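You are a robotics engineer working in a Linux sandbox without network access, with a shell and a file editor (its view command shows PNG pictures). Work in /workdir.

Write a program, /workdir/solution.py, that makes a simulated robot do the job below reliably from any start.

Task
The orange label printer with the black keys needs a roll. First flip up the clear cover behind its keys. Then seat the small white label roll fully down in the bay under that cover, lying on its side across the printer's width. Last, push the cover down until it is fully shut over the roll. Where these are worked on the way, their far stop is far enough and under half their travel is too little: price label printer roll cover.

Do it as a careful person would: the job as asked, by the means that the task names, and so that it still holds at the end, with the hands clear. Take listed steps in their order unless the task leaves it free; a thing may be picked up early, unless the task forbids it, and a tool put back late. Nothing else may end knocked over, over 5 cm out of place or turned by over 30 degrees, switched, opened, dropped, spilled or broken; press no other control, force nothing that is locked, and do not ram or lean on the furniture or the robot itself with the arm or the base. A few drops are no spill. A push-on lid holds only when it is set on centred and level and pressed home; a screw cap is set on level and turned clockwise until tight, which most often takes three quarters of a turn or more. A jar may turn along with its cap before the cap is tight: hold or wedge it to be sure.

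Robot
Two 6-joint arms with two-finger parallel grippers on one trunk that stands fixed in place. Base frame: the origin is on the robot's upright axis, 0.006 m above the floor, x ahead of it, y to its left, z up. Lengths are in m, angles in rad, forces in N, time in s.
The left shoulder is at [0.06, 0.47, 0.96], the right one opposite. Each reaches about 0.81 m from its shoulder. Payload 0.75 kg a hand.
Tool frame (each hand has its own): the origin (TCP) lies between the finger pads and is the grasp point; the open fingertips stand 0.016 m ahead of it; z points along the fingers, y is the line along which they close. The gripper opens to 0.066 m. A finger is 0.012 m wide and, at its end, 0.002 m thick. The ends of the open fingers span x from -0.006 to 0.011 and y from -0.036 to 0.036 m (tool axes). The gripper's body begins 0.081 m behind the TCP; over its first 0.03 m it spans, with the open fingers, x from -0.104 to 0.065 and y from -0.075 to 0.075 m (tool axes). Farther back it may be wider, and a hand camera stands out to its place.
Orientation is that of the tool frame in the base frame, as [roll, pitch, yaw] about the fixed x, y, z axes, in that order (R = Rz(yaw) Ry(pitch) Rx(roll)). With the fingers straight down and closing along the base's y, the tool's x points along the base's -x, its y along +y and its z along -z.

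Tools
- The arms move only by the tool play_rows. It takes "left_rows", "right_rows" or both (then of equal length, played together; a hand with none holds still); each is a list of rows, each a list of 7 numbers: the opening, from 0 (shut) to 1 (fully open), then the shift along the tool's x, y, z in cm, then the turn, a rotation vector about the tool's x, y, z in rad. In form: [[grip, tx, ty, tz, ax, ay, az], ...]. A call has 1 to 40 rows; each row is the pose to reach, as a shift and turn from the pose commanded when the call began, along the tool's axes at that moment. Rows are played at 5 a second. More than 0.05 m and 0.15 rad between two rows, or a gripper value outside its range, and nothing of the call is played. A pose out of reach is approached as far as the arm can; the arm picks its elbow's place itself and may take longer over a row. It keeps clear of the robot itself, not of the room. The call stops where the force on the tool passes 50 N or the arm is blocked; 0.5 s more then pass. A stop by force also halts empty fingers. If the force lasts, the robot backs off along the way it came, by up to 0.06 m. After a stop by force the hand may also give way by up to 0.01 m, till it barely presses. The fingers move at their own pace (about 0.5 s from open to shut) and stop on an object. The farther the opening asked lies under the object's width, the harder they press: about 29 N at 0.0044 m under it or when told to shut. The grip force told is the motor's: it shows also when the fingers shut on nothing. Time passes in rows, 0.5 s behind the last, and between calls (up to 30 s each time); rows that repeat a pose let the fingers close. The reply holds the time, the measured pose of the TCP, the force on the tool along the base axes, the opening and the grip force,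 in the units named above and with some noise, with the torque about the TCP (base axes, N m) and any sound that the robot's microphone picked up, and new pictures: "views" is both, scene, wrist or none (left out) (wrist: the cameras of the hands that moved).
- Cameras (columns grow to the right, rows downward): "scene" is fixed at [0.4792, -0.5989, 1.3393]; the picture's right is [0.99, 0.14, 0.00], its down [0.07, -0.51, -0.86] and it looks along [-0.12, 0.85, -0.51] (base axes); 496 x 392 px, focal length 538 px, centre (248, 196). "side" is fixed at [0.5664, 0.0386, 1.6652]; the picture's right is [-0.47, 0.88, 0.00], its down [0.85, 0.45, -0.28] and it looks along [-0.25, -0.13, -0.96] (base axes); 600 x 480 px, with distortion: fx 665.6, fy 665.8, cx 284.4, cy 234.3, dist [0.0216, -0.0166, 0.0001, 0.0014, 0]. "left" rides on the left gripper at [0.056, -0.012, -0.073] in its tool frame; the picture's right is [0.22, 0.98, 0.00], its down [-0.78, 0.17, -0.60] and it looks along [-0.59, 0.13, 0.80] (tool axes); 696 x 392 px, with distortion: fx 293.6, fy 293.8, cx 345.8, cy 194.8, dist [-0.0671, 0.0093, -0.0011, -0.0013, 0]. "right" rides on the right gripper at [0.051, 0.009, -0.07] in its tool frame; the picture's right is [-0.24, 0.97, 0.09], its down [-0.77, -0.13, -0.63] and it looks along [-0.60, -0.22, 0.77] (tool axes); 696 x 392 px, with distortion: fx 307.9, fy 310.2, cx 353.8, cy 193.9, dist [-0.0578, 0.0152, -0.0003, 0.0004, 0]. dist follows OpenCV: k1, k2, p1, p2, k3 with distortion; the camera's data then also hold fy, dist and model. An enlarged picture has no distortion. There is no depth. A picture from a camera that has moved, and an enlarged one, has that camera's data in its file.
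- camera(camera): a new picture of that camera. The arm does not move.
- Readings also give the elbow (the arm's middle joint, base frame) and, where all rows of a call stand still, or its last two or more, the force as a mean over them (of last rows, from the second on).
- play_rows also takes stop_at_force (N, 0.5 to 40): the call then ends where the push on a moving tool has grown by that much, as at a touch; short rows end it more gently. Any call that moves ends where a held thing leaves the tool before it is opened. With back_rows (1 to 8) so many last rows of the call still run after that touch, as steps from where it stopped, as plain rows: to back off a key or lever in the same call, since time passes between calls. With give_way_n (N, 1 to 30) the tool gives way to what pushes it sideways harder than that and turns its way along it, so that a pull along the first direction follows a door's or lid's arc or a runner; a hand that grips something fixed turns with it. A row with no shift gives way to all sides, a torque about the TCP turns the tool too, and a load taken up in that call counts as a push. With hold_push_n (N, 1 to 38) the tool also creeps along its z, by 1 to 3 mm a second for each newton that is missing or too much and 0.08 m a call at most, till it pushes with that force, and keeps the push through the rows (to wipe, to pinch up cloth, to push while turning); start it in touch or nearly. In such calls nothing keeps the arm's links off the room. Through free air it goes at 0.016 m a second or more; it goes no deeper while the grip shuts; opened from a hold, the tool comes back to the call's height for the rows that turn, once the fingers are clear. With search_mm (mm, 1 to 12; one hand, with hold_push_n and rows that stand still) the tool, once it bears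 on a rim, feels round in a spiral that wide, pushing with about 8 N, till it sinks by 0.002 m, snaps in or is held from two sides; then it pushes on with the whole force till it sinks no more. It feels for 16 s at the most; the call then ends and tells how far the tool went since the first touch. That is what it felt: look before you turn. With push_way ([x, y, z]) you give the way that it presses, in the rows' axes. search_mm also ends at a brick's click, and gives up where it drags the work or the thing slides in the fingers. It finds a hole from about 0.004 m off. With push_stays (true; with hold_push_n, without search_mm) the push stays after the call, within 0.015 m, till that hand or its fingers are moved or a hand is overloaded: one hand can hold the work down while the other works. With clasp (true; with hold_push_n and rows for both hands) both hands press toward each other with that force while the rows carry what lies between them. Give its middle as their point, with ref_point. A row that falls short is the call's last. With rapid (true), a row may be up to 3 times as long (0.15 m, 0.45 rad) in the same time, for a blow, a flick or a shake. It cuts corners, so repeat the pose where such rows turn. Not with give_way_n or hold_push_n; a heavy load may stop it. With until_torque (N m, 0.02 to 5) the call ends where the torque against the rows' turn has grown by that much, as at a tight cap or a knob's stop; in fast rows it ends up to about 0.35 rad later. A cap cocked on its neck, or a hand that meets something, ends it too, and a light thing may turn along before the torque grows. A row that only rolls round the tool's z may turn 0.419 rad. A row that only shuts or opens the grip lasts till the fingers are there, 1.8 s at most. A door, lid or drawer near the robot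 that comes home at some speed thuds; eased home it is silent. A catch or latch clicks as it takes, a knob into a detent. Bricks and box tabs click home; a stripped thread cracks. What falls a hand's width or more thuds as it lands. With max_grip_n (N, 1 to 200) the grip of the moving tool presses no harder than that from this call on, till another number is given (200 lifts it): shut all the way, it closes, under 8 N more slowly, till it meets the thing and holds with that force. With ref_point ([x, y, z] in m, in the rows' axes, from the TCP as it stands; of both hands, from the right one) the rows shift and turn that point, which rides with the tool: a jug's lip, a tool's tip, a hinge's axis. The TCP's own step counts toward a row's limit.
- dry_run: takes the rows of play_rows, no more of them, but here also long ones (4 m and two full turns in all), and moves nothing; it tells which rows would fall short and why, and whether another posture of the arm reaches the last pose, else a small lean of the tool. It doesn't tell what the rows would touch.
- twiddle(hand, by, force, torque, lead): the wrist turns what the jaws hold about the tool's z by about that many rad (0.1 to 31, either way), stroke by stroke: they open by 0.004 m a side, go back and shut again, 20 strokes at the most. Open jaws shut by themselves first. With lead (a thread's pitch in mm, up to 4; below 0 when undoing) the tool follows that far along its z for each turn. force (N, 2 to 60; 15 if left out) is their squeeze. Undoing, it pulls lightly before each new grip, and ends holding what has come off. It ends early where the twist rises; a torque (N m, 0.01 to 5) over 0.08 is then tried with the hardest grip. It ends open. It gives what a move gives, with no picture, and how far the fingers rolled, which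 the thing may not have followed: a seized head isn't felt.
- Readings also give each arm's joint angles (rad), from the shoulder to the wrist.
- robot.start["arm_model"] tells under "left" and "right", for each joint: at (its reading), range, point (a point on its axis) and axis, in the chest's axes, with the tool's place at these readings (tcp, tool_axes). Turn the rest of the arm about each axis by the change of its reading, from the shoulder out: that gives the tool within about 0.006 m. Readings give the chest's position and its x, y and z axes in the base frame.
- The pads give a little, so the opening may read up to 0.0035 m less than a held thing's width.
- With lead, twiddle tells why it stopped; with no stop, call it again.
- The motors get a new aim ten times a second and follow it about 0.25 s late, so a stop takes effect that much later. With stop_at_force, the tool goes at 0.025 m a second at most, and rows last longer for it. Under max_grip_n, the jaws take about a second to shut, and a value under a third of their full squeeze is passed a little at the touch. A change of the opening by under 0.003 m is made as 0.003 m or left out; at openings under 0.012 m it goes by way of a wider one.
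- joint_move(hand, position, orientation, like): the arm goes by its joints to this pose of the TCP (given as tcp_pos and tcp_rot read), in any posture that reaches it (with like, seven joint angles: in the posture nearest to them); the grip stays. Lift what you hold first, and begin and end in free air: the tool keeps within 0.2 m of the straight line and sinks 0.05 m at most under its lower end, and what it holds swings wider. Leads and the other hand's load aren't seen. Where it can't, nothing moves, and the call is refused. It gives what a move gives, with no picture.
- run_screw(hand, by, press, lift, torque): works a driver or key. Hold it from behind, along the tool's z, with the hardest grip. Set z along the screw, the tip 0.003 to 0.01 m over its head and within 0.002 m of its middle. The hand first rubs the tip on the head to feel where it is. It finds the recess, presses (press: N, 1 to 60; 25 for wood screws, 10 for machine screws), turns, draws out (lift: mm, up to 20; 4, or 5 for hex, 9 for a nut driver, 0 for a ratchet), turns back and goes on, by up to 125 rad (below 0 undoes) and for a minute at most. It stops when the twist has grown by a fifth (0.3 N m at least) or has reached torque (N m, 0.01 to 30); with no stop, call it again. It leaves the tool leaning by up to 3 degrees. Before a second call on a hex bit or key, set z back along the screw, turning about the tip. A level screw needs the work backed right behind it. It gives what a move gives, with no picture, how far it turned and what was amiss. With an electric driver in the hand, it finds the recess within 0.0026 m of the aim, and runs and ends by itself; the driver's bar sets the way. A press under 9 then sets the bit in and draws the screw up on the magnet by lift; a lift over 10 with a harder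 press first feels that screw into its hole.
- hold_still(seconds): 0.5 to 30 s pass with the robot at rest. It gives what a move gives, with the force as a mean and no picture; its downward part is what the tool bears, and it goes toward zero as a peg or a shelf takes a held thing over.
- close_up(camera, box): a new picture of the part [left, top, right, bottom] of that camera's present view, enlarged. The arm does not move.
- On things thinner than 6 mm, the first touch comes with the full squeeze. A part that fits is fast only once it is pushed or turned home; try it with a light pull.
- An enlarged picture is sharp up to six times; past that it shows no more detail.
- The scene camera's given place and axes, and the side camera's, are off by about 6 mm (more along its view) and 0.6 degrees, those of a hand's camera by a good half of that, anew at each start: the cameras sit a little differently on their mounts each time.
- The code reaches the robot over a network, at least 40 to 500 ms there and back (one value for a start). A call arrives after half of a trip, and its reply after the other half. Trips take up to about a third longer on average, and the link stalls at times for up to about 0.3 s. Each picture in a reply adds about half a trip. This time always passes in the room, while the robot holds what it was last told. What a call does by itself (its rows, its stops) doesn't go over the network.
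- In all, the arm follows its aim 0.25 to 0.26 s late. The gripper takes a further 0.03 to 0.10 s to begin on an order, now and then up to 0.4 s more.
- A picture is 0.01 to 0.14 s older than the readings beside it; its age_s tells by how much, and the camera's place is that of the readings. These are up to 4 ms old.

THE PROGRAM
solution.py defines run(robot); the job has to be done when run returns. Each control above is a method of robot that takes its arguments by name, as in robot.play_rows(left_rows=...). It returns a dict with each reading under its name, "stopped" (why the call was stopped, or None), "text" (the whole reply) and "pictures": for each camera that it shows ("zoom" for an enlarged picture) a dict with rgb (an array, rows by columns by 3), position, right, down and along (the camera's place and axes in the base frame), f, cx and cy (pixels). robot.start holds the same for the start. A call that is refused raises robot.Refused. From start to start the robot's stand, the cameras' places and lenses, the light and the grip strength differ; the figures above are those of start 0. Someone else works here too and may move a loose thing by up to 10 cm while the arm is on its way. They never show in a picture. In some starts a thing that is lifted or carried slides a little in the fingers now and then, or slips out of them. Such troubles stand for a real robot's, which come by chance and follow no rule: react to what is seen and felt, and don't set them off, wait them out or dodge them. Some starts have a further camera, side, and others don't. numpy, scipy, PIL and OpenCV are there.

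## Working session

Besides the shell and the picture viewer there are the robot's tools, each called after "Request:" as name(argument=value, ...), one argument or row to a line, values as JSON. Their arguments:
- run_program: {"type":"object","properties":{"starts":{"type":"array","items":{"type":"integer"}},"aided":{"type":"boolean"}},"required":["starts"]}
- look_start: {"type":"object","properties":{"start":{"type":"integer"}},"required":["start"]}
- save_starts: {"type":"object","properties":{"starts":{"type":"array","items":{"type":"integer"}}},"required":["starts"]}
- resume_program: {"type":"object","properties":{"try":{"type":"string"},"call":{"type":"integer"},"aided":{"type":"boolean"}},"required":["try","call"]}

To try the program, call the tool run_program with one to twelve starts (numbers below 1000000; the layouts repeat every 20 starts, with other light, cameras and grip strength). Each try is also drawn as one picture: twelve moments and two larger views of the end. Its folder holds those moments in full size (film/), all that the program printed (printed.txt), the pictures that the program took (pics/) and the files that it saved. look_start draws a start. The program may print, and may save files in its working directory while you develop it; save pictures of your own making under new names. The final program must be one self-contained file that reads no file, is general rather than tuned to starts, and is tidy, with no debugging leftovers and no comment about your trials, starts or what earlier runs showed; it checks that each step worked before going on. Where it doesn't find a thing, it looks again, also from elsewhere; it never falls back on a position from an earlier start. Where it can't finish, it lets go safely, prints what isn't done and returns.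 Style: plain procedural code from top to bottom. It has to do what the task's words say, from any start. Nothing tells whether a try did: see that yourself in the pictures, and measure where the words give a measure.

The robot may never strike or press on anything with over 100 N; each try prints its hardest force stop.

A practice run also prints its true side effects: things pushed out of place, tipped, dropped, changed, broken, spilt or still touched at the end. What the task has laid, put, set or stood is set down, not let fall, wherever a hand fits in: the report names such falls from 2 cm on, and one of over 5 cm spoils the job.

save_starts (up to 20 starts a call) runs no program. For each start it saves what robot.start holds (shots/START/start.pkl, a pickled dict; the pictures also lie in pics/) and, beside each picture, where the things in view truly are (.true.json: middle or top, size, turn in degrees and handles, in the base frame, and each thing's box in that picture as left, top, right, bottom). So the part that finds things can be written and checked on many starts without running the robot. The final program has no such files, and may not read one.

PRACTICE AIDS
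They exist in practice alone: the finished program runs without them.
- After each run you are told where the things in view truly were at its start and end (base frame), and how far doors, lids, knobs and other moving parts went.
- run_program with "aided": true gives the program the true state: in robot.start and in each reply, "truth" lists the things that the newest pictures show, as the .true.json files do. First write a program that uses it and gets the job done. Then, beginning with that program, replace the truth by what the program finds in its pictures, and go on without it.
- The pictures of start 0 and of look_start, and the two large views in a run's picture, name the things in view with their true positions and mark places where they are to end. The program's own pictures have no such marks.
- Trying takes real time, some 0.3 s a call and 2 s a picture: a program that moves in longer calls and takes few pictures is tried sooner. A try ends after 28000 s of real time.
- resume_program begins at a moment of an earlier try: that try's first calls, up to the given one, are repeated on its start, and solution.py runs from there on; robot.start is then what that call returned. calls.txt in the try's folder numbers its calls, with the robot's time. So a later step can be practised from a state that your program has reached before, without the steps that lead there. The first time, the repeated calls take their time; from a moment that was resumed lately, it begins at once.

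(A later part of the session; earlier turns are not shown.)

```bash
cd /workdir && sed -n 500,612p solution.py; echo ......; sed -n 754,764p solution.py; echo ......; sed -n 836,858p solution.py; echo ......; sed -n 1020,1101p solution.py
```

```text
    return joints


def posture(job, arm, tool):
    """The true joint angles for a tool pose, with the elbow up and the wrist bent down."""
    joints = solve_joints(arm, job.printer @ tool, [0.8, 0.4, 1.5, 0, 1, 0])
    if joints[4] < 0:
        joints[3:] = joints[3] + np.pi, -joints[4], joints[5] + np.pi
    return (joints + np.pi) % (2 * np.pi) - np.pi


def take_readings(job, reply):
    for arm in job.arms:
        rotation = Rotation.from_euler("xyz", reply[arm.name + "_tcp_rot"]).as_matrix()
        arm.reading = pose(rotation, reply[arm.name + "_tcp_pos"])
        arm.joints = solve_joints(arm, arm.reading, np.array(reply[arm.name + "_joint angles"])[JOINTS])
        arm.opening = reply[arm.name + "_opening"]


def tool_pose(job, arm):
    """Where the tool is, as well as is known."""
    return inv(job.printer) @ kinematics(arm, arm.joints + arm.offsets)[0]


def play(job, arm, aims):
    """Command these poses (base frame) in turn, with the arm's present grip."""
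    steps = []
    for start, end in zip([arm.aim] + aims, aims):
        change = difference(end, start)
        count = int(max(norm(change[:3]) / 0.028, norm(change[3:]) / 0.14)) + 1
        steps += [changed(start, change * (k + 1) / count) for k in range(count)]
    grip = min(arm.grip / FULL_OPENING, 1)
    for first in range(0, len(steps), 40):
        batch = steps[first:first + 40]
        moves = [inv(arm.aim) @ aim for aim in batch]
        rows = [np.r_[grip, 100 * step[:3, 3], turn_vector(step[:3, :3])].tolist() for step in moves]
        reply = job.robot.play_rows(**{arm.name + "_rows": rows})
        take_readings(job, reply)
        arm.aim = batch[-1]
        job.clicked = job.clicked or "click" in reply["text"]
        if reply["stopped"]:
            for each in job.arms:    # after a stop both arms hold where they are, and no longer sag
                each.aim = each.reading
                each.low, each.high = (each.low - each.high) / 2, (each.high - each.low) / 2
            raise Setback(reply["stopped"])


def joint_path(job, arm, goals, pace):
    """Joint readings that take the tool through the goals in straight lines, slowing at the end."""
    path = [arm.joints + arm.offsets]
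    for goal in goals:
        start, end = path[-1], posture(job, arm, goal)
        first, last = kinematics(arm, start)[0], kinematics(arm, end)[0]
        if norm(difference(last, job.printer @ goal)[:3]) > 0.005:
            raise Setback("the place is out of reach")
        change = difference(last, first)
        count = int(max(norm(change[:3]), np.abs(end - start).max() / 7) / pace) + 1
        parts = np.r_[1:count, count - 0.4, count] if goal is goals[-1] else np.r_[1:count + 1]
        path += [solve_joints(arm, changed(first, part * change), start + part * (end - start), 3)
                 for part in parts / count]
    return np.array(path) - arm.offsets


def move(job, arm, *goals, pace=0.02, touching=False):
    """Take the tool through the goals, leading each joint past its friction."""
    path = joint_path(job, arm, goals, pace)
    lead = np.clip(solve_joints(arm, arm.aim, arm.joints) - arm.joints, arm.low, arm.high)
    turned_at, way, aims = path[0], np.zeros(6), []
    for previous, joints in zip(path, path[1:]):
        moving = (np.abs(joints - turned_at) > 0.001) | ((joints - turned_at) * way > 0)
        way = np.where(moving, np.sign(joints - turned_at), way)
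        turned_at = np.where(moving, joints, turned_at)
        needed = np.select([way > 0, way < 0], [arm.high, arm.low], lead)
        if np.abs(needed - lead)[:3].max() > 0.01:
            aims.append(previous + needed)
        lead = needed
        aims.append(joints + lead)
    play(job, arm, [kinematics(arm, aim)[0] for aim in aims + aims[-1:]])
    if not touching:
        if np.abs(path[-1] - arm.joints).max() > 0.1:
            arm.aim = kinematics(arm, arm.joints + lead)[0]
            raise Setback("the arm is held up")
        short = 0.7 * np.clip(path[-1] - arm.joints, -0.012, 0.012)
        arm.high = np.maximum(arm.high + short * (way > 0), arm.low)
        arm.low = np.minimum(arm.low + short * (way < 0), arm.high)


def distance_to(job, arm, goal):
    return norm(tool_pose(job, arm)[:3, 3] - goal[:3, 3])


def settle(job, arm, goal):
    """Move slowly to the goal, and correct until the tool reads within 2 mm of it."""
    for _ in range(3):
        move(job, arm, goal, pace=0.007)
        if distance_to(job, arm, goal) < 0.002:
            break


def press(job, arm, force, part=FINGERTIP):
    """Bear on what a part of the hand touches, building up to about that force."""
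    tool, jacobian = kinematics(arm, arm.joints + arm.offsets)
    push = job.printer[:3, :3] @ force
    give = jacobian.T @ np.r_[push, np.cross(tool[:3, :3] @ part, push)] / STIFFNESS
    start, end = solve_joints(arm, arm.aim, arm.joints), arm.joints + (arm.low + arm.high) / 2 + give
    aims = np.linspace(start, end, 3 + int(np.abs(end - start).max() / 0.012))
    play(job, arm, [kinematics(arm, aim)[0] for aim in aims])


def set_grip(job, arm, width):
    arm.grip = width
    play(job, arm, [arm.aim] * 3)

......


def cover_angle(job):
    """The cover's angle in degrees, from the first camera that shows its tab."""
    for view in all_views(job, job.right, job.left):
        angle = cover_angle_in(view)
        if angle is not None:
            return angle
    raise Setback("the cover's tab was not found")


......


def push_cover_down(job, angle, deeper, force):
    """Draw the cover forward with the shut fingers laid over its tab, and press it home."""
    right = job.right
    arc = [hand_at(hand_rotation(40, 32 + a / 8), on_cover(a, [0.024 + deeper, 0.004, 0.086 + 0.008 * a / 90]))
           for a in np.linspace(angle, 0, 12)]
    approach(job, right, hand_at(hand_rotation(40, 20), [-0.02, -0.05, 0.14]), 0.015)
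    set_grip(job, right, 0)
    over = shifted(arc[0], z=0.175 - arc[0][2, 3])
    move(job, right, shifted(tool_pose(job, right), z=0.02), over, shifted(arc[0], z=0.02))
    job.clicked = False
    move(job, right, *arc, pace=0.006, touching=True)
    for push in range(10, force + 1, 5):
        slid_off = (apply(tool_pose(job, right), FINGERTIP) < [0.012, -0.02, 0.078]).any()
        if slid_off or (job.clicked and push > 10):
            break
        press(job, right, push * np.array([0.27, 0.24, -1]))
    move(job, right, shifted(tool_pose(job, right), z=0.05))


# ---------------------------------------------------------------- carrying the roll

......
    return False


def shut_cover(job, attempt):
    angle = cover_angle(job)
    if angle >= 1:
        push_cover_down(job, angle, min(0.003 * attempt, 0.009), min(25 + 5 * attempt, 40))
    return angle < 1


def withdraw(job):
    """Let go of anything but a well held roll, and take both hands back to their resting poses."""
    for arm in job.arms:
        if not holds_roll(arm):
            arm.held = None
            if arm.grip == 0 and arm.opening > 0.002:
                set_grip(job, arm, min(arm.opening + 0.01, FULL_OPENING))
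    for arm in sorted(job.arms, key=lambda arm: arm.side * tool_pose(job, arm)[1, 3]):
        tool = tool_pose(job, arm)
        if tool[2, 3] < 0.16:
            clear = backed_off(tool, 0.06)
            move(job, arm, clear, shifted(clear, z=max(0.17 - clear[2, 3], 0)))
        if job.located:
            move(job, arm, lookout(arm))


def leave_off(job, attempt):
    for arm in job.arms:
        if holds_roll(arm):
            move(job, arm, shifted(arm.picked_at, z=0.1))
            set_down(job, arm, shifted(arm.picked_at, z=0.002 * (1 + attempt)))
    withdraw(job)
    return True


def work_at(job, step):
    """Repeat a step until it is seen to be done; gives whether it is."""
    for attempt in range(8):
        try:
            if job.entangled:
                withdraw(job)
            job.entangled = False
            if step(job, attempt):
                return True
        except (Setback, job.robot.Refused) as setback:
            print("Setback:", setback)
            job.entangled = True
    return False


def get_ready(robot):
    start = robot.start
    arms = [SimpleNamespace(name=name, side=side, model=start["arm_model"][name],
                            chest=np.array(start["chest position"]), offsets=np.zeros(6),
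                            low=np.array([-4, -40, -14, -6, -6, -4]) / 1000,
                            high=np.array([4, -4, 5, 3, 3, 4]) / 1000, grip=FULL_OPENING, held=None)
            for name, side in (("left", 1), ("right", -1))]
    job = SimpleNamespace(robot=robot, arms=arms, left=arms[0], right=arms[1], printer=pose(),
                          located=False, entangled=False, clicked=False,
                          doubt=np.diag([0.0] * 4 + [0.02, 0.02, 0.03, 0.05, 0.05, 0.05] * 2) ** 2)
    take_readings(job, start)
    for arm in arms:
        arm.aim = arm.reading
        arm.mount = camera_on_hand(start["pictures"][arm.name], arm.reading, arm.opening)
    return job


def run(robot):
    job = get_ready(robot)
    for _ in range(2):
        steps = [(locate_printer, "finding the printer"), (open_cover, "flipping the cover up"),
                 (load_roll, "seating the roll"), (shut_cover, "shutting the cover")]
        while steps and work_at(job, steps[0][0]):
            steps.pop(0)
        if steps:
            work_at(job, leave_off)
            print("Not done:", ", ".join(name for _, name in steps))
            return
        if roll_shows_in_bay(job):
            print("Done: the roll lies in its bay and the cover is shut.")
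            return
    print("Not done: the cover is shut, but the roll does not show under it.")
```

```bash
cd /workdir && for d in runs/021_* runs/022_*; do echo "$d $(wc -l < $d/calls.txt) $(tail -1 $d/calls.txt)"; done; cat w/mkfinal.sh; echo; cat w/mkdev.sh; ls w/p
```

```text
runs/021_start14569 74 74 144.2 s camera
runs/021_start19984 73 73 138.4 s camera
runs/021_start2847 76 76 168.0 s camera
runs/021_start31400 76 76 172.0 s camera
runs/021_start388890 76 76 145.7 s camera
runs/021_start460005 90 90 182.8 s camera
runs/021_start52721 74 74 141.1 s camera
runs/021_start650128 78 78 157.8 s camera
runs/021_start70031 79 79 172.6 s camera
runs/021_start77303 76 76 151.9 s camera
runs/021_start8162 84 84 203.0 s camera
runs/021_start93526 75 75 149.4 s camera
runs/022_start125637 90 90 171.4 s camera
runs/022_start271832 74 74 152.3 s camera
runs/022_start36915 121 121 220.6 s camera
runs/022_start47779 73 73 140.7 s camera
runs/022_start58213 75 75 149.3 s camera
runs/022_start610458 79 79 174.8 s camera
runs/022_start742096 91 91 171.1 s camera
runs/022_start904574 75 75 149.3 s camera
#!/bin/bash
cd /workdir/w/p; cat [a-y]_*.py | grep -v '#DEV' > ../../solution.py; python -m py_compile ../../solution.py; rm -rf ../../__pycache__

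#!/bin/bash
cd /workdir/w/p; cat [a-z]_*.py > ../../solution.py; python -m py_compile ../../solution.py; rm -rf ../../__pycache__
a_head.py
b_vis.py
c_arm.py
d_look.py
e_task.py
z_dev.py
```

```bash
cd /workdir && cp solution.py w/final_v3.py && cp -r w/p w/p_v3 && cat w/p/z_dev.py && grep -n "#DEV" w/p/*.py | cut -c1-200; grep -n -E "^(STIFFNESS|FINGERTIP|HINGE|TAB|COVER|JOINTS)" -A1 solution.py; grep -n "def on_cover" -A6 solution.py; grep -n "def cover_angle_in" -A32 solution.py
```

```text
# ---- DEV wrapper
import pickle, sys, traceback
np.set_printoptions(precision=4, suppress=True, linewidth=170)
_OUT = []; _LOG = []; _S = SimpleNamespace(last=None, n=0)
def _fl(x):
    if isinstance(x,(list,tuple,np.ndarray)): return '('+' '.join(_fl(y) for y in x)+')'
    return ('%.4g'%(x+0.0)) if isinstance(x,(float,np.floating)) else str(x)
def trace(*a, end=0):
    if end: _OUT[-1] += ' '.join(_fl(x) for x in a)[3:]
    else: _OUT.append('%3d '%_S.n+' '.join(_fl(x) for x in a))
def trace_move(job, arm, goal, way, lead):
    r = _S.last; T = tool_pose(job, arm)
    trace(sys._getframe(2).f_code.co_name[:7] + '/' + sys._getframe(1).f_code.co_name[:1], arm.name[0], np.round(apply(T, FINGERTIP)*1000), 'err', np.round((T[:3,3]-goal[:3,3])*1000,1), ''.join('-0+'[int(x)+1] for x in way), np.round(lead*1000), 'F', np.round(r[arm.name+'_wrist_force']), arm.opening)
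def trace_view(view): _LOG[-1]['view'] = view
def trace_tab(job, arm):
    look(job, arm)
class _Robot:
    def __init__(s, robot): s._r = robot; s.start = robot.start; s.Refused = robot.Refused
    def __getattr__(s, name):
        def call(**kw):
            r = getattr(s._r, name)(**kw); _S.n += 1
            _LOG.append(dict(n=_S.n, name=name, kw=kw, r=dict(r)))
            if 't' in r: _S.last = r
            odd = [l for l in r['text'].split('\n') if l and not l.startswith(('t:','left_','right_','chest','left joints','right joints','picture'))]
            if odd and name != 'camera': trace('   >>', *odd)
            t = r.get('truth')
            if t:
                T = {x['name']: x for x in (t['things'] if isinstance(t, dict) else t)}
                c = T.get('price label printer roll cover'); k = T.get('label roll')
                now = (c and (c['now'], c['pivot']), k and k.get('centre'))
                if now != getattr(_S, 'truth', None) and name == 'camera': _S.truth = now; trace('      true', now)
            return r
        return call
_run = run
def run(robot):
    _LOG.append(dict(n=0, name='start', kw={}, r=dict(robot.start)))
    try:
        _run(_Robot(robot))
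    except Exception:
        trace(traceback.format_exc()); print(traceback.format_exc()[-300:])
    finally:
        open('out.txt', 'w').write('\n'.join(_OUT) + '\n')
        for e in _LOG:
            if 'view' in e: e['view'] = {k: v for k, v in vars(e['view']).items() if np.size(v) < 100}
        pickle.dump(_LOG, open('log.pkl', 'wb'))
w/p/b_vis.py:15:        size=np.array(rgb.shape[1::-1]),  #DEV
w/p/b_vis.py:314:    trace("tab", round(angle, 1), round(score, 2), round(fit.share, 2))  #DEV
w/p/b_vis.py:353:    found.sort(key=lambda entry: -entry[0])  #DEV
w/p/b_vis.py:354:    trace("rolls", [(round(s, 2), np.round(p[:3, 3] * 1000).astype(int).tolist(), round(heading(p))) for s, p in found[:3]])  #DEV
w/p/c_arm.py:118:    trace_move(job, arm, goals[-1], way, aims[-1] - arm.joints)  #DEV
w/p/c_arm.py:141:    trace_move(job, arm, inv(job.printer) @ tool, np.zeros(6), give)  #DEV
w/p/c_arm.py:147:    trace("grip", arm.name, width, arm.opening)  #DEV
w/p/d_look.py:11:    trace_view(view)  #DEV
w/p/d_look.py:34:    trace("    e", np.round(error[:3] * 1000, 1), np.round(np.degrees(error[3:]), 1), "MOVED" * (slide > 0.01), round(error @ weight @ error), np.round(arm.offsets * 1000), np.round(j
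w/p/d_look.py:48:    trace("  sight", arm.name[0], fit.hits, round(fit.share, 2))  #DEV
w/p/d_look.py:90:    trace("printer", job.printer[:3, 3], heading(job.printer))  #DEV
w/p/d_look.py:143:    trace("  roll", round(score, 2), np.round((found[:3, 3] - roll[:3, 3]) * 1000, 1), np.round(found[:3, 3] * 1000, 1), np.round(np.degrees(turn_vector(found[:3, :3])), 1))  #DEV
w/p/d_look.py:144:    view.roll = found  #DEV
w/p/e_task.py:26:    trace_tab(job, right)  #DEV
w/p/e_task.py:31:        trace_tab(job, right)  #DEV
w/p/e_task.py:38:    trace_tab(job, right)  #DEV
w/p/e_task.py:53:    trace_tab(job, right)  #DEV
w/p/e_task.py:66:    trace_tab(job, right)  #DEV
w/p/e_task.py:74:    trace_tab(job, right)  #DEV
w/p/e_task.py:118:    trace("plan", cost, plan[0].name, plan[1:])  #DEV
w/p/e_task.py:139:    refit_roll(job, arm, roll, [0.006, 0.006, 0.003], 0)  #DEV
w/p/e_task.py:164:    trace("  held", np.round(arm.held[:3, 3] * 1000, 1), np.round(arm.held[:3, 0], 3), arm.opening)  #DEV
w/p/e_task.py:170:    trace_tab(job, arm)  #DEV
w/p/e_task.py:182:    trace("lean", lean, _)  #DEV
w/p/e_task.py:291:            trace("SETBACK", setback)  #DEV
16:TABLE_HEIGHT = 0.8                                       # roughly; the search for the printer begins there
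17-BODY_HALF = np.array([0.095, 0.06])
--
20:HINGE = np.array([0.0943, 0.0, 0.052])
21:TAB_MIDDLE = np.array([0.0183, 0.0, 0.0805])
22:TAB_HALF = np.array([0.0051, 0.0147, 0.0024])
23-ROLL_RADIUS, ROLL_WIDTH, ROLL_LENGTH = 0.0135, 0.027, 0.05
--
27:JOINTS = [0, 1, 3, 4, 5, 6]                              # the joints that turn
28:STIFFNESS = np.array([240, 240, 240, 30, 30, 30.0])      # N m / rad
29-FULL_OPENING = 0.066
--
32:FINGERTIP = np.array([0.002, 0.0, 0.017])                # in the tool's frame
33-FINGER = np.array([                                      # one finger's corners, y from its pad
--
405:TAB_CORNERS = np.vstack([TAB_MIDDLE - HINGE + (TAB_HALF - 0.0011 * bevel) * grid([-1, 1], [-1, 1], [-1, 1])
406-                         for bevel in 1 - np.eye(3)])
100:def on_cover(angle, point):
101-    """Where a point of the shut cover lies when the cover is open by that many degrees."""
102-    return apply(cover_pose(angle), np.array(point) - HINGE)
103-
104-
105-def body_top(x):
106-    return np.minimum(DECK, 0.0467 + KEYPAD_SLOPE * x)
419:def cover_angle_in(view):
420-    """The cover's angle in degrees, read from its black tab; None if the tab doesn't show."""
421-    gap = max(1.5, 0.002 * view.focal[0] / norm(view.printer[:3, 3]))
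422-    covers = [view.printer @ cover_pose(angle) for angle in range(-2, 95)]
423-    score, guess = max((best_shift(view, view.not_black, cover, tab_outline(cover), np.zeros((1, 3)), gap)
424-                        for cover in covers), key=lambda entry: entry[0])
425-    fit = fit_outline(view, view.light, tab_outline, guess, [2e-4, 1e-3, 2e-4, 0.002, 0.1, 0.002], 0.002)
426-    angle = np.degrees(turn_vector((inv(view.printer) @ fit.pose)[:3, :3])[1])
427-    return angle if score > 0.45 and fit.share > 0.5 else None
428-
429-
430-def roll_near(view, image, guess, spread, swing):
431-    """Fit the roll near a guessed pose, whose x is the roll's axis.
432-
433-    It may lie `spread` metres off along its own axes, and be turned by `swing` degrees about its z.
434-    Gives how well it fits, from 0 to 1, and the pose.
435-    """
436-    guess = view.printer @ guess
437-    shifts = grid(*(np.linspace(-s, s, 2 * round(s / 0.003) + 1) for s in spread)) @ guess[:3, :3].T
438-    gap = max(1.5, 0.0025 * view.focal[0] / norm(guess[:3, 3]))
439-    starts = [guess @ pose(about("z", 15 * k)) for k in range(-(swing // 15), swing // 15 + 1)]
440-    _, start = max((best_shift(view, image, start, roll_outline(start), shifts, gap)
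441-                    for start in starts), key=lambda entry: entry[0])
442-    freedom = np.r_[np.add(spread, 0.0005), 0.01, 0.005 + 4 * spread[2], 0.005 + np.radians(min(swing, 20))]
443-    fit = fit_outline(view, image, roll_outline, start, freedom, 0.004)
444-    contrast, _ = best_shift(view, image, fit.pose, roll_outline(fit.pose), np.zeros((1, 3)), gap)
445-    return min(fit.share, 1.5 * contrast), inv(view.printer) @ fit.pose
446-
447-
448-def roll_anywhere(view):
449-    """Search the table round the printer, and the printer's top, for the roll; as roll_near."""
450-    xs, ys = np.arange(-0.17, 0.22, 0.004), np.arange(-0.3, 0.38, 0.004)
451-    places = grid(xs, ys, [ROLL_RADIUS])
```

```bash
cd /workdir && bash w/mkdev.sh && wc -l solution.py
```

```text
1173 solution.py
```

Request:
run_program(
  starts=[36915,742096,125637],
  aided=true,
)

```text
start 36915: the program ran to its end; ended at 222 s after 135 calls; force stops 0; side effects: none; picture: runs/023_start36915/film.png
truly, at the start (base frame, m): price label printer roll cover middle [0.438, -0.051, 0.868], turned to -0.0 degrees (shut 0.0, open 90.0); label roll middle [0.428, 0.091, 0.807], turned -92.0 degrees; label printer's roll bay top [0.442, -0.051, 0.844], turned -92.0 degrees; price label printer one key middle [0.366, -0.014, 0.835], slid to -0.0 (shut 0.0, open 0.002); price label printer four key middle [0.346, -0.013, 0.831], slid to -0.0 (shut 0.0, open 0.002); price label printer seven key middle [0.326, -0.012, 0.826], slid to -0.0 (shut 0.0, open 0.002); price label printer clear key middle [0.306, -0.012, 0.821], slid to -0.0 (shut 0.0, open 0.002); price label printer three key middle [0.363, -0.082, 0.835], slid to -0.0 (shut 0.0, open 0.002); price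 label printer six key middle [0.343, -0.081, 0.831], slid to -0.0 (shut 0.0, open 0.002); price label printer two key middle [0.364, -0.048, 0.835], slid to -0.0 (shut 0.0, open 0.002); price label printer five key middle [0.344, -0.047, 0.831], slid to -0.0 (shut 0.0, open 0.002); price label printer nine key middle [0.323, -0.08, 0.826], slid to -0.0 (shut 0.0, open 0.002); price label printer eight key middle [0.324, -0.046, 0.826], slid to -0.0 (shut 0.0, open 0.002); price label printer zero key middle [0.304, -0.045, 0.821], slid to -0.0 (shut 0.0, open 0.002); price label printer print key middle [0.303, -0.079, 0.821], slid to -0.0 (shut 0.0, open 0.002); price label printer middle [0.387, -0.049, 0.821], turned -92.0 degrees
truly, at the end (base frame, m): price label printer roll cover middle [0.437, -0.052, 0.868], turned to -0.0 degrees (shut 0.0, open 90.0); label roll middle [0.443, -0.052, 0.857], turned 178.0 degrees; label printer's roll bay top [0.442, -0.052, 0.844], turned -92.0 degrees; price label printer six key middle [0.343, -0.083, 0.831], slid to -0.0 (shut 0.0, open 0.002); price label printer three key middle [0.363, -0.084, 0.835], slid to -0.0 (shut 0.0, open 0.002); price label printer nine key middle [0.323, -0.082, 0.826], slid to -0.0 (shut 0.0, open 0.002); price label printer four key middle [0.345, -0.015, 0.831], slid to -0.0 (shut 0.0, open 0.002); price label printer one key middle [0.365, -0.016, 0.835], slid to -0.0 (shut 0.0, open 0.002); price label printer print key middle [0.303, -0.082, 0.821], slid to -0.0 (shut 0.0, open 0.002); price label printer seven key middle [0.325, -0.014, 0.826], slid to -0.0 (shut 0.0, open 0.002); price label printer clear key middle [0.305, -0.014, 0.821], slid to -0.0 (shut 0.0, open 0.002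); price label printer five key middle [0.344, -0.049, 0.831], slid to -0.0 (shut 0.0, open 0.002); price label printer two key middle [0.364, -0.05, 0.835], slid to -0.0 (shut 0.0, open 0.002); price label printer eight key middle [0.324, -0.048, 0.826], slid to -0.0 (shut 0.0, open 0.002); price label printer zero key middle [0.304, -0.048, 0.821], slid to -0.0 (shut 0.0, open 0.002); price label printer middle [0.387, -0.05, 0.821], turned -92.0 degrees
truly, parts that move: price label printer roll cover turns from 0 (shut) to 90 (open) degrees: -0 at the start, -0 to 90 on the way, -0 at the end; price label printer one key slides from 0 (shut) to 2 (open) mm: -0 at the start, -0 to -0 on the way, -0 at the end; price label printer four key slides from 0 (shut) to 2 (open) mm: -0 at the start, -0 to -0 on the way, -0 at the end; price label printer seven key slides from 0 (shut) to 2 (open) mm: -0 at the start, -0 to -0 on the way, -0 at the end; price label printer clear key slides from 0 (shut) to 2 (open) mm: -0 at the start, -0 to -0 on the way, -0 at the end; price label printer three key slides from 0 (shut) to 2 (open) mm: -0 at the start, -0 to -0 on the way, -0 at the end; price label printer six key slides from 0 (shut) to 2 (open) mm: -0 at the start, -0 to -0 on the way, -0 at the end; price label printer two key slides from 0 (shut) to 2 (open) mm: -0 at the start, -0 to -0 on the way, -0 at the end
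Done: the roll lies in its bay and the cover is shut.

start 742096: the program ran to its end; ended at 170 s after 100 calls; force stops 0; side effects: none; picture: runs/023_start742096/film.png
truly, at the start (base frame, m): price label printer roll cover middle [0.487, -0.016, 0.867], turned to -0.0 degrees (shut 0.0, open 90.0); label roll middle [0.468, 0.125, 0.807], turned -88.0 degrees; label printer's roll bay top [0.492, -0.016, 0.843], turned -88.0 degrees; price label printer nine key middle [0.375, -0.053, 0.826], slid to -0.0 (shut 0.0, open 0.002); price label printer print key middle [0.355, -0.053, 0.821], slid to -0.0 (shut 0.0, open 0.002); price label printer six key middle [0.395, -0.052, 0.83], slid to -0.0 (shut 0.0, open 0.002); price label printer three key middle [0.415, -0.052, 0.835], slid to -0.0 (shut 0.0, open 0.002); price label printer eight key middle [0.374, -0.019, 0.826], slid to -0.0 (shut 0.0, open 0.002); price label printer zero key middle [0.354, -0.019, 0.821], slid to -0.0 (shut 0.0, open 0.002); price label printer five key middle [0.394, -0.018, 0.83], slid to -0.0 (shut 0.0, open 0.002); price label printer two key middle [0.414, -0.018, 0.835], slid to -0.0 (shut 0.0, open 0.002); price label printer seven key middle [0.373, 0.015, 0.826], slid to -0.0 (shut 0.0, open 0.002); price label printer clear key middle [0.353, 0.015, 0.821], slid to -0.0 (shut 0.0, open 0.002); price label printer four key middle [0.393, 0.016, 0.83], slid to -0.0 (shut 0.0, open 0.002); price label printer one key middle [0.413, 0.016, 0.835], slid to -0.0 (shut 0.0, open 0.002); price label printer middle [0.437, -0.017, 0.821], turned -88.0 degrees
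truly, at the end (base frame, m): price label printer roll cover middle [0.487, -0.019, 0.867], turned to -0.0 degrees (shut 0.0, open 90.0); label roll middle [0.491, -0.018, 0.857], turned 2.0 degrees; label printer's roll bay top [0.492, -0.019, 0.843], turned -89.0 degrees; price label printer six key middle [0.394, -0.055, 0.83], slid to -0.0 (shut 0.0, open 0.002); price label printer three key middle [0.414, -0.055, 0.835], slid to -0.0 (shut 0.0, open 0.002); price label printer nine key middle [0.374, -0.056, 0.826], slid to -0.0 (shut 0.0, open 0.002); price label printer four key middle [0.393, 0.013, 0.83], slid to -0.0 (shut 0.0, open 0.002); price label printer one key middle [0.413, 0.013, 0.835], slid to -0.0 (shut 0.0, open 0.002); price label printer seven key middle [0.373, 0.012, 0.826], slid to -0.0 (shut 0.0, open 0.002); price label printer print key middle [0.354, -0.056, 0.821], slid to -0.0 (shut 0.0, open 0.002); price label printer clear key middle [0.353, 0.012, 0.821], slid to -0.0 (shut 0.0, open 0.002); price label printer five key middle [0.394, -0.021, 0.83], slid to -0.0 (shut 0.0, open 0.002); price label printer two key middle [0.414, -0.021, 0.835], slid to -0.0 (shut 0.0, open 0.002); price label printer eight key middle [0.374, -0.022, 0.826], slid to -0.0 (shut 0.0, open 0.002); price label printer zero key middle [0.354, -0.022, 0.821], slid to -0.0 (shut 0.0, open 0.002); price label printer middle [0.437, -0.02, 0.821], turned -89.0 degrees
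truly, parts that move: price label printer roll cover turns from 0 (shut) to 90 (open) degrees: -0 at the start, -0 to 90 on the way, -0 at the end; price label printer nine key slides from 0 (shut) to 2 (open) mm: -0 at the start, -0 to -0 on the way, -0 at the end; price label printer print key slides from 0 (shut) to 2 (open) mm: -0 at the start, -0 to -0 on the way, -0 at the end; price label printer six key slides from 0 (shut) to 2 (open) mm: -0 at the start, -0 to -0 on the way, -0 at the end; price label printer three key slides from 0 (shut) to 2 (open) mm: -0 at the start, -0 to -0 on the way, -0 at the end; price label printer eight key slides from 0 (shut) to 2 (open) mm: -0 at the start, -0 to -0 on the way, -0 at the end; price label printer zero key slides from 0 (shut) to 2 (open) mm: -0 at the start, -0 to -0 on the way, -0 at the end; price label printer five key slides from 0 (shut) to 2 (open) mm: -0 at the start, -0 to -0 on the way, -0 at the end
Done: the roll lies in its bay and the cover is shut.

start 125637: the program ran to its end; ended at 173 s after 100 calls; force stops 0; side effects: none; picture: runs/023_start125637/film.png
truly, at the start (base frame, m): price label printer roll cover middle [0.428, -0.063, 0.878], turned to -0.0 degrees (shut 0.0, open 90.0); label roll middle [0.42, 0.079, 0.817], turned -93.0 degrees; label printer's roll bay top [0.433, -0.063, 0.854], turned -93.0 degrees; price label printer three key middle [0.353, -0.093, 0.845], slid to -0.0 (shut 0.0, open 0.002); price label printer six key middle [0.333, -0.092, 0.841], slid to -0.0 (shut 0.0, open 0.002); price label printer nine key middle [0.313, -0.091, 0.836], slid to -0.0 (shut 0.0, open 0.002); price label printer two key middle [0.355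, -0.059, 0.845], slid to -0.0 (shut 0.0, open 0.002); price label printer five key middle [0.335, -0.058, 0.841], slid to -0.0 (shut 0.0, open 0.002); price label printer print key middle [0.293, -0.09, 0.831], slid to -0.0 (shut 0.0, open 0.002); price label printer eight key middle [0.315, -0.057, 0.836], slid to -0.0 (shut 0.0, open 0.002); price label printer zero key middle [0.295, -0.056, 0.831], slid to -0.0 (shut 0.0, open 0.002); price label printer one key middle [0.357, -0.025, 0.845], slid to -0.0 (shut 0.0, open 0.002); price label printer four key middle [0.337, -0.024, 0.841], slid to -0.0 (shut 0.0, open 0.002); price label printer middle [0.378, -0.06, 0.831], turned -93.0 degrees; price label printer seven key middle [0.317, -0.023, 0.836], slid to -0.0 (shut 0.0, open 0.002); price label printer clear key middle [0.297, -0.022, 0.831], slid to -0.0 (shut 0.0, open 0.002)
truly, at the end (base frame, m): price label printer roll cover middle [0.43, -0.064, 0.878], turned to -0.0 degrees (shut 0.0, open 90.0); label roll middle [0.436, -0.061, 0.867], turned 177.0 degrees; label printer's roll bay top [0.435, -0.064, 0.854], turned -93.0 degrees; price label printer four key middle [0.338, -0.026, 0.841], slid to -0.0 (shut 0.0, open 0.002); price label printer six key middle [0.335, -0.093, 0.841], slid to -0.0 (shut 0.0, open 0.002); price label printer one key middle [0.358, -0.026, 0.845], slid to -0.0 (shut 0.0, open 0.002); price label printer three key middle [0.355, -0.094, 0.845], slid to -0.0 (shut 0.0, open 0.002); price label printer seven key middle [0.318, -0.025, 0.836], slid to -0.0 (shut 0.0, open 0.002); price label printer nine key middle [0.315, -0.093, 0.836], slid to -0.0 (shut 0.0, open 0.002); price label printer clear key middle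 [0.298, -0.024, 0.831], slid to -0.0 (shut 0.0, open 0.002); price label printer print key middle [0.295, -0.092, 0.831], slid to -0.0 (shut 0.0, open 0.002); price label printer five key middle [0.337, -0.059, 0.841], slid to -0.0 (shut 0.0, open 0.002); price label printer two key middle [0.357, -0.06, 0.845], slid to -0.0 (shut 0.0, open 0.002); price label printer eight key middle [0.317, -0.059, 0.836], slid to -0.0 (shut 0.0, open 0.002); price label printer zero key middle [0.297, -0.058, 0.831], slid to -0.0 (shut 0.0, open 0.002); price label printer middle [0.38, -0.062, 0.831], turned -93.0 degrees
truly, parts that move: price label printer roll cover turns from 0 (shut) to 90 (open) degrees: -0 at the start, -0 to 90 on the way, -0 at the end; price label printer three key slides from 0 (shut) to 2 (open) mm: -0 at the start, -0 to -0 on the way, -0 at the end; price label printer six key slides from 0 (shut) to 2 (open) mm: -0 at the start, -0 to -0 on the way, -0 at the end; price label printer nine key slides from 0 (shut) to 2 (open) mm: -0 at the start, -0 to -0 on the way, -0 at the end; price label printer two key slides from 0 (shut) to 2 (open) mm: -0 at the start, -0 to -0 on the way, -0 at the end; price label printer five key slides from 0 (shut) to 2 (open) mm: -0 at the start, -0 to -0 on the way, -0 at the end; price label printer print key slides from 0 (shut) to 2 (open) mm: -0 at the start, -0 to -0 on the way, -0 at the end; price label printer eight key slides from 0 (shut) to 2 (open) mm: -0 at the start, -0 to -0 on the way, -0 at the end
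Done: the roll lies in its bay and the cover is shut.
```

```bash
cd /workdir && for s in 36915 742096 125637; do echo "=== $s"; grep -E "push_co|unlatch|tab |>>|true|SETBACK" runs/023_start$s/out.txt | cut -c1-150; done
```

```text
=== 36915
  3       true ((0 (0.482 -0.053 0.846)) (0.428 0.091 0.807))
  9 tab 0 0.98 1
 10 unlatch/m r (-49 -72 188) err (-1.7 1.3 -0.3) -++--- (-5 1 3 -13 -2 -3) F (-1 4 6) 0.0659
 15 unlatch/m r (23 -7 102) err (0.2 0.2 0) -+---+ (-3 0 -15 -10 0 9) F (-8 -13 5) 0.0659
 22 unlatch/m l (2 15 52) err (0.3 -1 1.2) ++-+-+ (3 -4 -12 4 -4 7) F (-8 9 6) 0
 23 unlatch/p l (7 16 54) err (4.2 0.5 1.5) 000000 (-7 47 23 -44 -60 0) F (1 -6 21) 0
 24 unlatch/m r (33 -1 104) err (-2.7 1.6 -2.3) ---+-- (-9 -43 -16 -2 3 -6) F (-4 -1 -10) 0.0659
 26 unlatch/p r (35 -2 116) err (2.4 -0.4 11.1) 000000 (-6 -17 -11 -15 53 -1) F (-7 -2 -4) 0.0659
 27       true ((7.8 (0.483 -0.053 0.846)) (0.428 0.091 0.807))
 28 unlatch/p r (44 -4 136) err (8.1 -2.3 18.7) 000000 (-9 -25 -16 -24 81 -1) F (-3 1 -8) 0.0659
 29       true ((22.7 (0.483 -0.053 0.846)) (0.428 0.091 0.807))
 30 unlatch/m r (62 -3 147) err (0.9 -0.2 2.5) ---+-- (-2 -38 -15 9 -6 -11) F (-6 -4 -6) 0.0658
 31       true ((36.6 (0.483 -0.053 0.846)) (0.428 0.091 0.807))
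 32 unlatch/m l (-81 161 204) err (-0.7 1.2 3.6) +---++ (3 -30 -17 -3 5 4) F (3 -2 -5) 0
 33 unlatch/m r (-46 -73 190) err (0.5 -0.3 2.3) +-+++- (2 -35 6 -6 2 -4) F (7 14 -6) 0.0659
 35       true ((37.1 (0.483 -0.053 0.846)) (0.428 0.091 0.807))
 35 tab 37.2 0.89 0.98
 41       true ((90 (0.483 -0.053 0.846)) (0.428 0.091 0.807))
 44 tab 90.7 0.86 0.95
 57       true ((90 (0.483 -0.053 0.846)) (0.427 0.092 0.862))
 59       true ((90 (0.483 -0.053 0.846)) (0.414 0.031 0.894))
 61       true ((90 (0.483 -0.053 0.846)) (0.427 -0.032 0.886))
 65       true ((90 (0.483 -0.053 0.846)) (0.443 -0.051 0.862))
 70       true ((90 (0.482 -0.052 0.846)) (0.443 -0.051 0.857))
 72 tab 90.4 0.85 0.85
 76 push_co/m r (137 4 139) err (0.2 0.3 -2.9) -++--+ (-3 -6 -2 -4 -3 4) F (-5 -4 2) 0
 78 push_co/m r (25 6 90) err (1.2 1.5 3.6) +++--+ (3 -1 2 8 -1 -5) F (0 -1 7) 0
 79 push_co/p r (25 5 90) err (-0.2 -0.3 0) 000000 (-2 22 11 4 14 0) F (0 -2 5) 0
 80 push_co/p r (25 5 90) err (-0.6 -0.4 -0.1) 000000 (-2 33 16 7 21 0) F (-3 -3 7) 0
 81 push_co/p r (24 4 89) err (-0.2 -0.2 -0.4) 000000 (-3 44 22 9 27 0) F (3 4 11) 0
 82 push_co/p r (24 4 89) err (0 -0.1 0) 000000 (-4 54 27 11 33 0) F (8 11 18) 0
 83       true ((2.1 (0.482 -0.052 0.846)) (0.443 -0.051 0.857))
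 84 push_co/m r (25 1 131) err (0.7 -2.6 -8.4) 0--++- (1 -45 -16 -4 -1 7) F (-1 0 -10) 0
 86       true ((2.7 (0.482 -0.052 0.846)) (0.443 -0.051 0.857))
 86 tab 2.7 0.97 1
 90 push_co/m r (29 4 110) err (-0.3 0.4 0.9) +++--+ (1 -1 -6 7 3 -7) F (3 3 7) 0
 92 push_co/m r (31 3 90) err (3.5 -1.1 3.8) +++--+ (8 3 0 0 0 6) F (0 -4 8) 0
 93 push_co/p r (30 3 90) err (-0.1 -0.2 -0.2) 000000 (-1 22 11 4 14 0) F (-2 -2 5) 0
 94 push_co/p r (30 2 89) err (-0.3 -0.3 -0.2) 000000 (-2 33 16 6 21 0) F (0 3 7) 0
 95 push_co/p r (30 2 89) err (-0.1 -0.1 -0.2) 000000 (-3 44 22 7 28 0) F (4 6 12) 0
 96 push_co/p r (30 2 89) err (0 -0.4 -0.2) 000000 (-4 55 27 9 34 0) F (6 11 19) 0
 97 push_co/p r (30 2 89) err (-0.1 -0.3 -0.3) 000000 (-4 66 32 10 41 0) F (1 4 19) 0
 98       true ((1.7 (0.482 -0.053 0.846)) (0.443 -0.052 0.857))
 99 push_co/m r (30 -1 131) err (0.4 -2.5 -7.3) 0--++- (-3 -45 -14 6 -1 -3) F (1 3 -9) 0
101       true ((2.7 (0.482 -0.053 0.846)) (0.443 -0.051 0.857))
101 tab 2.7 0.97 1
105 push_co/m r (34 5 108) err (2 0.8 -0.8) -++--+ (-2 -7 5 -8 -5 11) F (1 3 7) 0
107 push_co/m r (32 4 90) err (2.1 -0.4 3.5) +++--+ (3 0 3 1 -2 2) F (4 3 10) 0
108 push_co/p r (32 3 89) err (-0.1 -0.2 -0.2) 000000 (-1 22 11 4 14 0) F (2 1 7) 0
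109 push_co/p r (32 3 89) err (-0.1 0 -0.1) 000000 (-2 33 16 6 21 0) F (6 8 12) 0
110 push_co/p r (32 3 89) err (-0.1 -0.1 -0.2) 000000 (-3 44 22 8 28 0) F (2 4 12) 0
111 push_co/p r (32 3 89) err (0.2 0 -0.2) 000000 (-4 55 27 10 35 0) F (7 12 18) 0
112 push_co/p r (32 3 89) err (0 -0.2 -0.2) 000000 (-4 66 32 11 42 0) F (6 8 20) 0
113 push_co/p r (32 3 88) err (-0.1 -0.2 -0.1) 000000 (-5 77 38 13 49 0) F (15 20 27) 0
114       true ((1.8 (0.482 -0.053 0.846)) (0.443 -0.052 0.857))
115 push_co/m r (32 1 131) err (0.2 -2 -7.8) 0--++- (-2 -43 -22 13 5 -18) F (-1 -1 -11) 0
117       true ((2.7 (0.482 -0.053 0.846)) (0.443 -0.052 0.857))
117 tab 2.7 0.97 1
121 push_co/m r (36 3 107) err (1.9 -1 -2.4) -++--+ (2 -6 5 -10 -3 12) F (3 2 7) 0
123 push_co/m r (36 2 89) err (2.8 -2 3.2) +++--+ (7 2 2 -8 0 12) F (5 3 10) 0
124 push_co/p r (36 2 89) err (-0.2 -0.2 -0.3) 000000 (-1 22 11 4 14 0) F (3 7 7) 0
125 push_co/p r (36 2 89) err (0 0 0) 000000 (-2 33 16 6 21 0) F (6 8 11) 0
126 push_co/p r (35 2 89) err (-0.2 -0.1 -0.2) 000000 (-3 44 22 7 28 0) F (2 3 10) 0
127 push_co/p r (35 1 88) err (0 -0.3 -0.3) 000000 (-3 55 27 9 35 0) F (5 10 17) 0
128 push_co/p r (35 1 88) err (-0.1 -0.3 0) 000000 (-4 66 32 10 42 0) F (1 2 18) 0
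129 push_co/p r (35 1 88) err (0 -0.2 -0.1) 000000 (-5 77 38 12 49 0) F (10 13 24) 0
130    >> heard: click
130 push_co/p r (35 0 88) err (-0.7 -0.8 -0.6) 000000 (-6 88 43 13 55 0) F (11 16 28) 0
131       true ((0.6 (0.482 -0.054 0.847)) (0.443 -0.053 0.858))
132 push_co/m r (34 1 133) err (-0.2 0.7 -4.6) 0--++- (0 -47 -13 1 -2 -2) F (-1 -1 -10) 0
134       true ((0 (0.482 -0.053 0.846)) (0.443 -0.052 0.857))
134 tab 0 0.98 1
=== 742096
  3       true ((0 (0.532 -0.015 0.845)) (0.468 0.125 0.807))
  7 tab 0 0.91 1
  8 unlatch/m r (-47 -73 187) err (-0.5 0 -0.8) -++--- (-2 0 3 -14 5 2) F (0 2 4) 0.066
 13 unlatch/m r (24 -8 101) err (0.7 -0.4 -0.5) -+---- (-1 -6 -10 -6 2 4) F (-8 -12 4) 0.066
 20 unlatch/m l (1 16 52) err (-0.9 -0.3 0.8) ++-+-+ (3 -2 -10 22 -8 -16) F (-12 13 7) 0
 21 unlatch/p l (6 17 52) err (4.9 1.3 0.6) 000000 (-7 46 23 -43 -62 0) F (-2 -3 19) 0
 22 unlatch/m r (32 -2 101) err (-2.9 1.5 -4.9) ---+-- (-7 -47 -11 -5 3 -2) F (-2 0 -9) 0.066
 24 unlatch/p r (32 0 107) err (-0.8 1.3 5.5) 000000 (-6 -19 -12 -15 52 -1) F (-6 -4 -8) 0.066
 25       true ((0.1 (0.532 -0.015 0.845)) (0.468 0.125 0.807))
 26 unlatch/p r (41 -5 127) err (9.1 -4.5 19.1) 000000 (-10 -28 -19 -23 78 -1) F (-1 -1 -8) 0.066
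 27       true ((20.1 (0.534 -0.016 0.845)) (0.468 0.125 0.807))
 28 unlatch/m r (57 -2 142) err (-1 0.5 -0.8) ---+-- (-5 -42 -11 0 -3 -9) F (-3 -2 -7) 0.066
 29       true ((33.3 (0.534 -0.016 0.845)) (0.468 0.125 0.807))
 30 unlatch/m l (-80 161 202) err (-0.1 1.4 2.1) +---++ (2 -33 -15 3 3 -1) F (-1 2 -11) 0
 31 unlatch/m r (-48 -73 189) err (-1.7 0.1 0.8) +-++++ (-2 -37 4 -14 1 5) F (9 13 -6) 0.066
 33       true ((33.5 (0.534 -0.016 0.845)) (0.468 0.125 0.807))
 33 tab 33.6 0.85 1
 39       true ((90 (0.534 -0.016 0.845)) (0.468 0.125 0.807))
 42 tab 90.6 0.88 0.88
 55       true ((90 (0.534 -0.016 0.845)) (0.468 0.125 0.861))
 57       true ((90 (0.534 -0.016 0.845)) (0.458 0.063 0.892))
 59       true ((90 (0.534 -0.016 0.845)) (0.476 0.002 0.884))
 63       true ((90 (0.534 -0.016 0.845)) (0.493 -0.015 0.862))
 68       true ((90 (0.534 -0.016 0.845)) (0.495 -0.015 0.857))
 70 tab 90.2 0.87 0.93
 74 push_co/m r (136 2 135) err (-0.7 -1.5 -6.8) -++--+ (-2 -8 1 -1 -8 3) F (4 5 6) 0
 76 push_co/m r (31 2 90) err (6.3 -1.6 4) +++--+ (8 -4 7 13 2 -5) F (9 7 10) 0
 77 push_co/p r (30 2 90) err (-0.1 -0.1 -0.2) 000000 (-1 24 12 3 16 0) F (0 3 8) 0
 78 push_co/p r (30 2 90) err (-0.1 -0.1 0) 000000 (-1 37 18 5 24 0) F (1 3 10) 0
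 79 push_co/p r (30 2 90) err (-0.3 -0.4 -0.4) 000000 (-2 49 24 6 32 0) F (6 6 13) 0
 80 push_co/p r (29 1 89) err (-0.8 -0.5 -0.2) 000000 (-2 61 30 7 39 0) F (11 13 20) 0
 81       true ((1.8 (0.533 -0.016 0.845)) (0.492 -0.016 0.857))
 82 push_co/m r (30 0 135) err (1 -0.9 -3.9) 0--++- (0 -46 -16 0 -2 -1) F (0 -1 -9) 0
 84       true ((2.7 (0.533 -0.016 0.845)) (0.492 -0.016 0.857))
 84 tab 2.7 0.94 1
 88 push_co/m r (29 4 109) err (-0.2 0.2 -0.3) +++--+ (1 -6 3 2 -9 -2) F (3 3 6) 0
 90 push_co/m r (28 5 90) err (1.3 0.4 4) +++--+ (3 0 1 2 -1 -2) F (4 4 12) 0
 91 push_co/p r (28 4 90) err (-0.2 -0.1 -0.2) 000000 (-1 24 12 3 16 0) F (0 1 9) 0
 92 push_co/p r (28 4 90) err (-0.1 -0.2 -0.1) 000000 (-1 37 18 4 23 0) F (8 9 12) 0
 93 push_co/p r (28 4 90) err (-0.1 0 0) 000000 (-2 49 24 6 31 0) F (12 15 15) 0
 94 push_co/p r (27 4 89) err (-0.7 -0.6 -0.6) 000000 (-2 61 30 6 38 0) F (10 12 20) 0
 95    >> heard: click
 95 push_co/p r (25 2 87) err (-1.7 -1.1 -2) 000000 (-3 73 36 8 45 0) F (4 7 21) 0
 96       true ((0 (0.532 -0.018 0.845)) (0.491 -0.018 0.857))
 97 push_co/m r (25 2 129) err (0.3 -0.6 -7.8) 0--++- (0 -49 -16 1 2 -1) F (-1 0 -9) 0
 99 tab 0 0.91 0.98
=== 125637
  3       true ((0 (0.473 -0.065 0.856)) (0.42 0.079 0.817))
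  7 tab 0 0.96 1
  8 unlatch/m r (-47 -72 188) err (-0.6 0.6 0) -++--- (-7 -3 2 -10 -4 -6) F (-1 1 6) 0.0659
 13 unlatch/m r (24 -9 101) err (0.8 -1 -0.6) -+---+ (-6 -4 -11 -10 -5 1) F (-6 -12 5) 0.0659
 20 unlatch/m l (1 15 52) err (-0.4 -1 0.9) ++-+-+ (2 -4 -17 -10 -1 16) F (-10 13 4) 0
 21 unlatch/p l (7 15 53) err (5.7 0 1) 000000 (-8 47 24 -42 -60 0) F (-4 -2 20) 0
 22 unlatch/m r (33 -3 99) err (-2.5 -0.4 -6.5) ---+-- (-11 -39 -11 -11 3 5) F (-5 -1 -10) 0.0659
 24 unlatch/p r (32 -2 106) err (-1.3 1.2 6.7) 000000 (-6 -16 -10 -16 53 -1) F (-8 -7 -6) 0.0659
 25       true ((0.1 (0.473 -0.065 0.856)) (0.42 0.079 0.817))
 26 unlatch/p r (42 -6 127) err (9.7 -3.3 19) 000000 (-9 -24 -15 -25 80 -1) F (0 2 -7) 0.0659
 27       true ((20.4 (0.475 -0.066 0.856)) (0.42 0.079 0.817))
 28 unlatch/m r (57 -4 138) err (-1.7 -0.8 -4.3) ---+-- (-9 -35 -15 -3 -1 -6) F (-4 0 -8) 0.0659
 29       true ((35 (0.475 -0.066 0.856)) (0.42 0.079 0.817))
 30 unlatch/m l (-80 161 201) err (-0.2 1.2 0.5) +---++ (7 -35 -21 -11 6 10) F (1 1 -9) 0
 31 unlatch/m r (-47 -74 189) err (-0.1 -0.6 0.8) +-+++- (3 -28 7 -15 7 9) F (6 14 -5) 0.0659
 33       true ((35.8 (0.475 -0.066 0.856)) (0.42 0.079 0.817))
 33 tab 36 0.92 1
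 39       true ((90 (0.475 -0.066 0.856)) (0.42 0.079 0.817))
 42 tab 90.7 0.89 0.87
 55       true ((90 (0.475 -0.066 0.856)) (0.42 0.078 0.872))
 57       true ((90 (0.475 -0.066 0.856)) (0.406 0.017 0.907))
 59       true ((90 (0.475 -0.066 0.856)) (0.418 -0.044 0.895))
 63       true ((90 (0.475 -0.066 0.856)) (0.437 -0.063 0.873))
 68       true ((90 (0.475 -0.066 0.856)) (0.436 -0.061 0.867))
 70 tab 90.4 0.9 0.93
 74 push_co/m r (136 4 140) err (-1.1 0.4 -1.6) -++--+ (-3 -4 -2 -4 -1 2) F (-1 -1 4) 0
 76 push_co/m r (26 5 90) err (1.7 0.7 3.5) +++--+ (4 0 1 7 1 -6) F (0 -4 6) 0
 77 push_co/p r (26 4 89) err (-0.2 -0.3 -0.4) 000000 (-2 21 11 5 14 0) F (2 2 7) 0
 78 push_co/p r (25 4 89) err (-0.3 -0.2 -0.2) 000000 (-2 32 16 7 20 0) F (8 12 14) 0
 79 push_co/p r (25 4 89) err (-0.5 -0.5 -0.5) 000000 (-3 42 21 10 27 0) F (4 5 14) 0
 80 push_co/p r (25 3 88) err (-0.3 -0.4 -0.3) 000000 (-4 53 27 12 33 0) F (4 6 18) 0
 81       true ((1.7 (0.475 -0.066 0.856)) (0.436 -0.061 0.867))
 82 push_co/m r (24 2 131) err (-0.1 -0.9 -7.3) 0--++- (-2 -43 -15 5 2 -9) F (-1 -2 -10) 0
 84       true ((2.8 (0.475 -0.066 0.856)) (0.436 -0.061 0.867))
 84 tab 2.8 0.96 1
 88 push_co/m r (30 2 107) err (1.4 -2 -2.3) -++--+ (-1 -2 -6 1 4 -1) F (2 2 8) 0
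 90 push_co/m r (29 4 89) err (2.1 0 3.3) +++--+ (4 1 1 5 -2 -3) F (0 -2 7) 0
 91 push_co/p r (29 3 89) err (-0.5 -0.5 -0.4) 000000 (-2 21 11 5 13 0) F (-1 -2 5) 0
 92 push_co/p r (29 3 89) err (-0.1 -0.5 -0.2) 000000 (-2 32 16 7 20 0) F (0 -1 9) 0
 93 push_co/p r (28 2 88) err (-0.4 -0.5 -0.4) 000000 (-3 43 21 9 26 0) F (1 1 12) 0
 94 push_co/p r (28 2 88) err (-0.5 -0.5 -0.4) 000000 (-4 53 27 11 31 0) F (3 4 16) 0
 95    >> heard: click
 95 push_co/p r (26 1 85) err (-1.3 -0.7 -2.5) 000000 (-5 64 32 13 37 0) F (4 8 21) 0
 96       true ((0 (0.475 -0.066 0.856)) (0.436 -0.061 0.867))
 97 push_co/m r (26 1 132) err (-0.1 0.5 -3.6) 0--++- (-2 -43 -11 -1 -3 -3) F (-1 1 -9) 0
 99 tab 0.1 0.96 0.98
```

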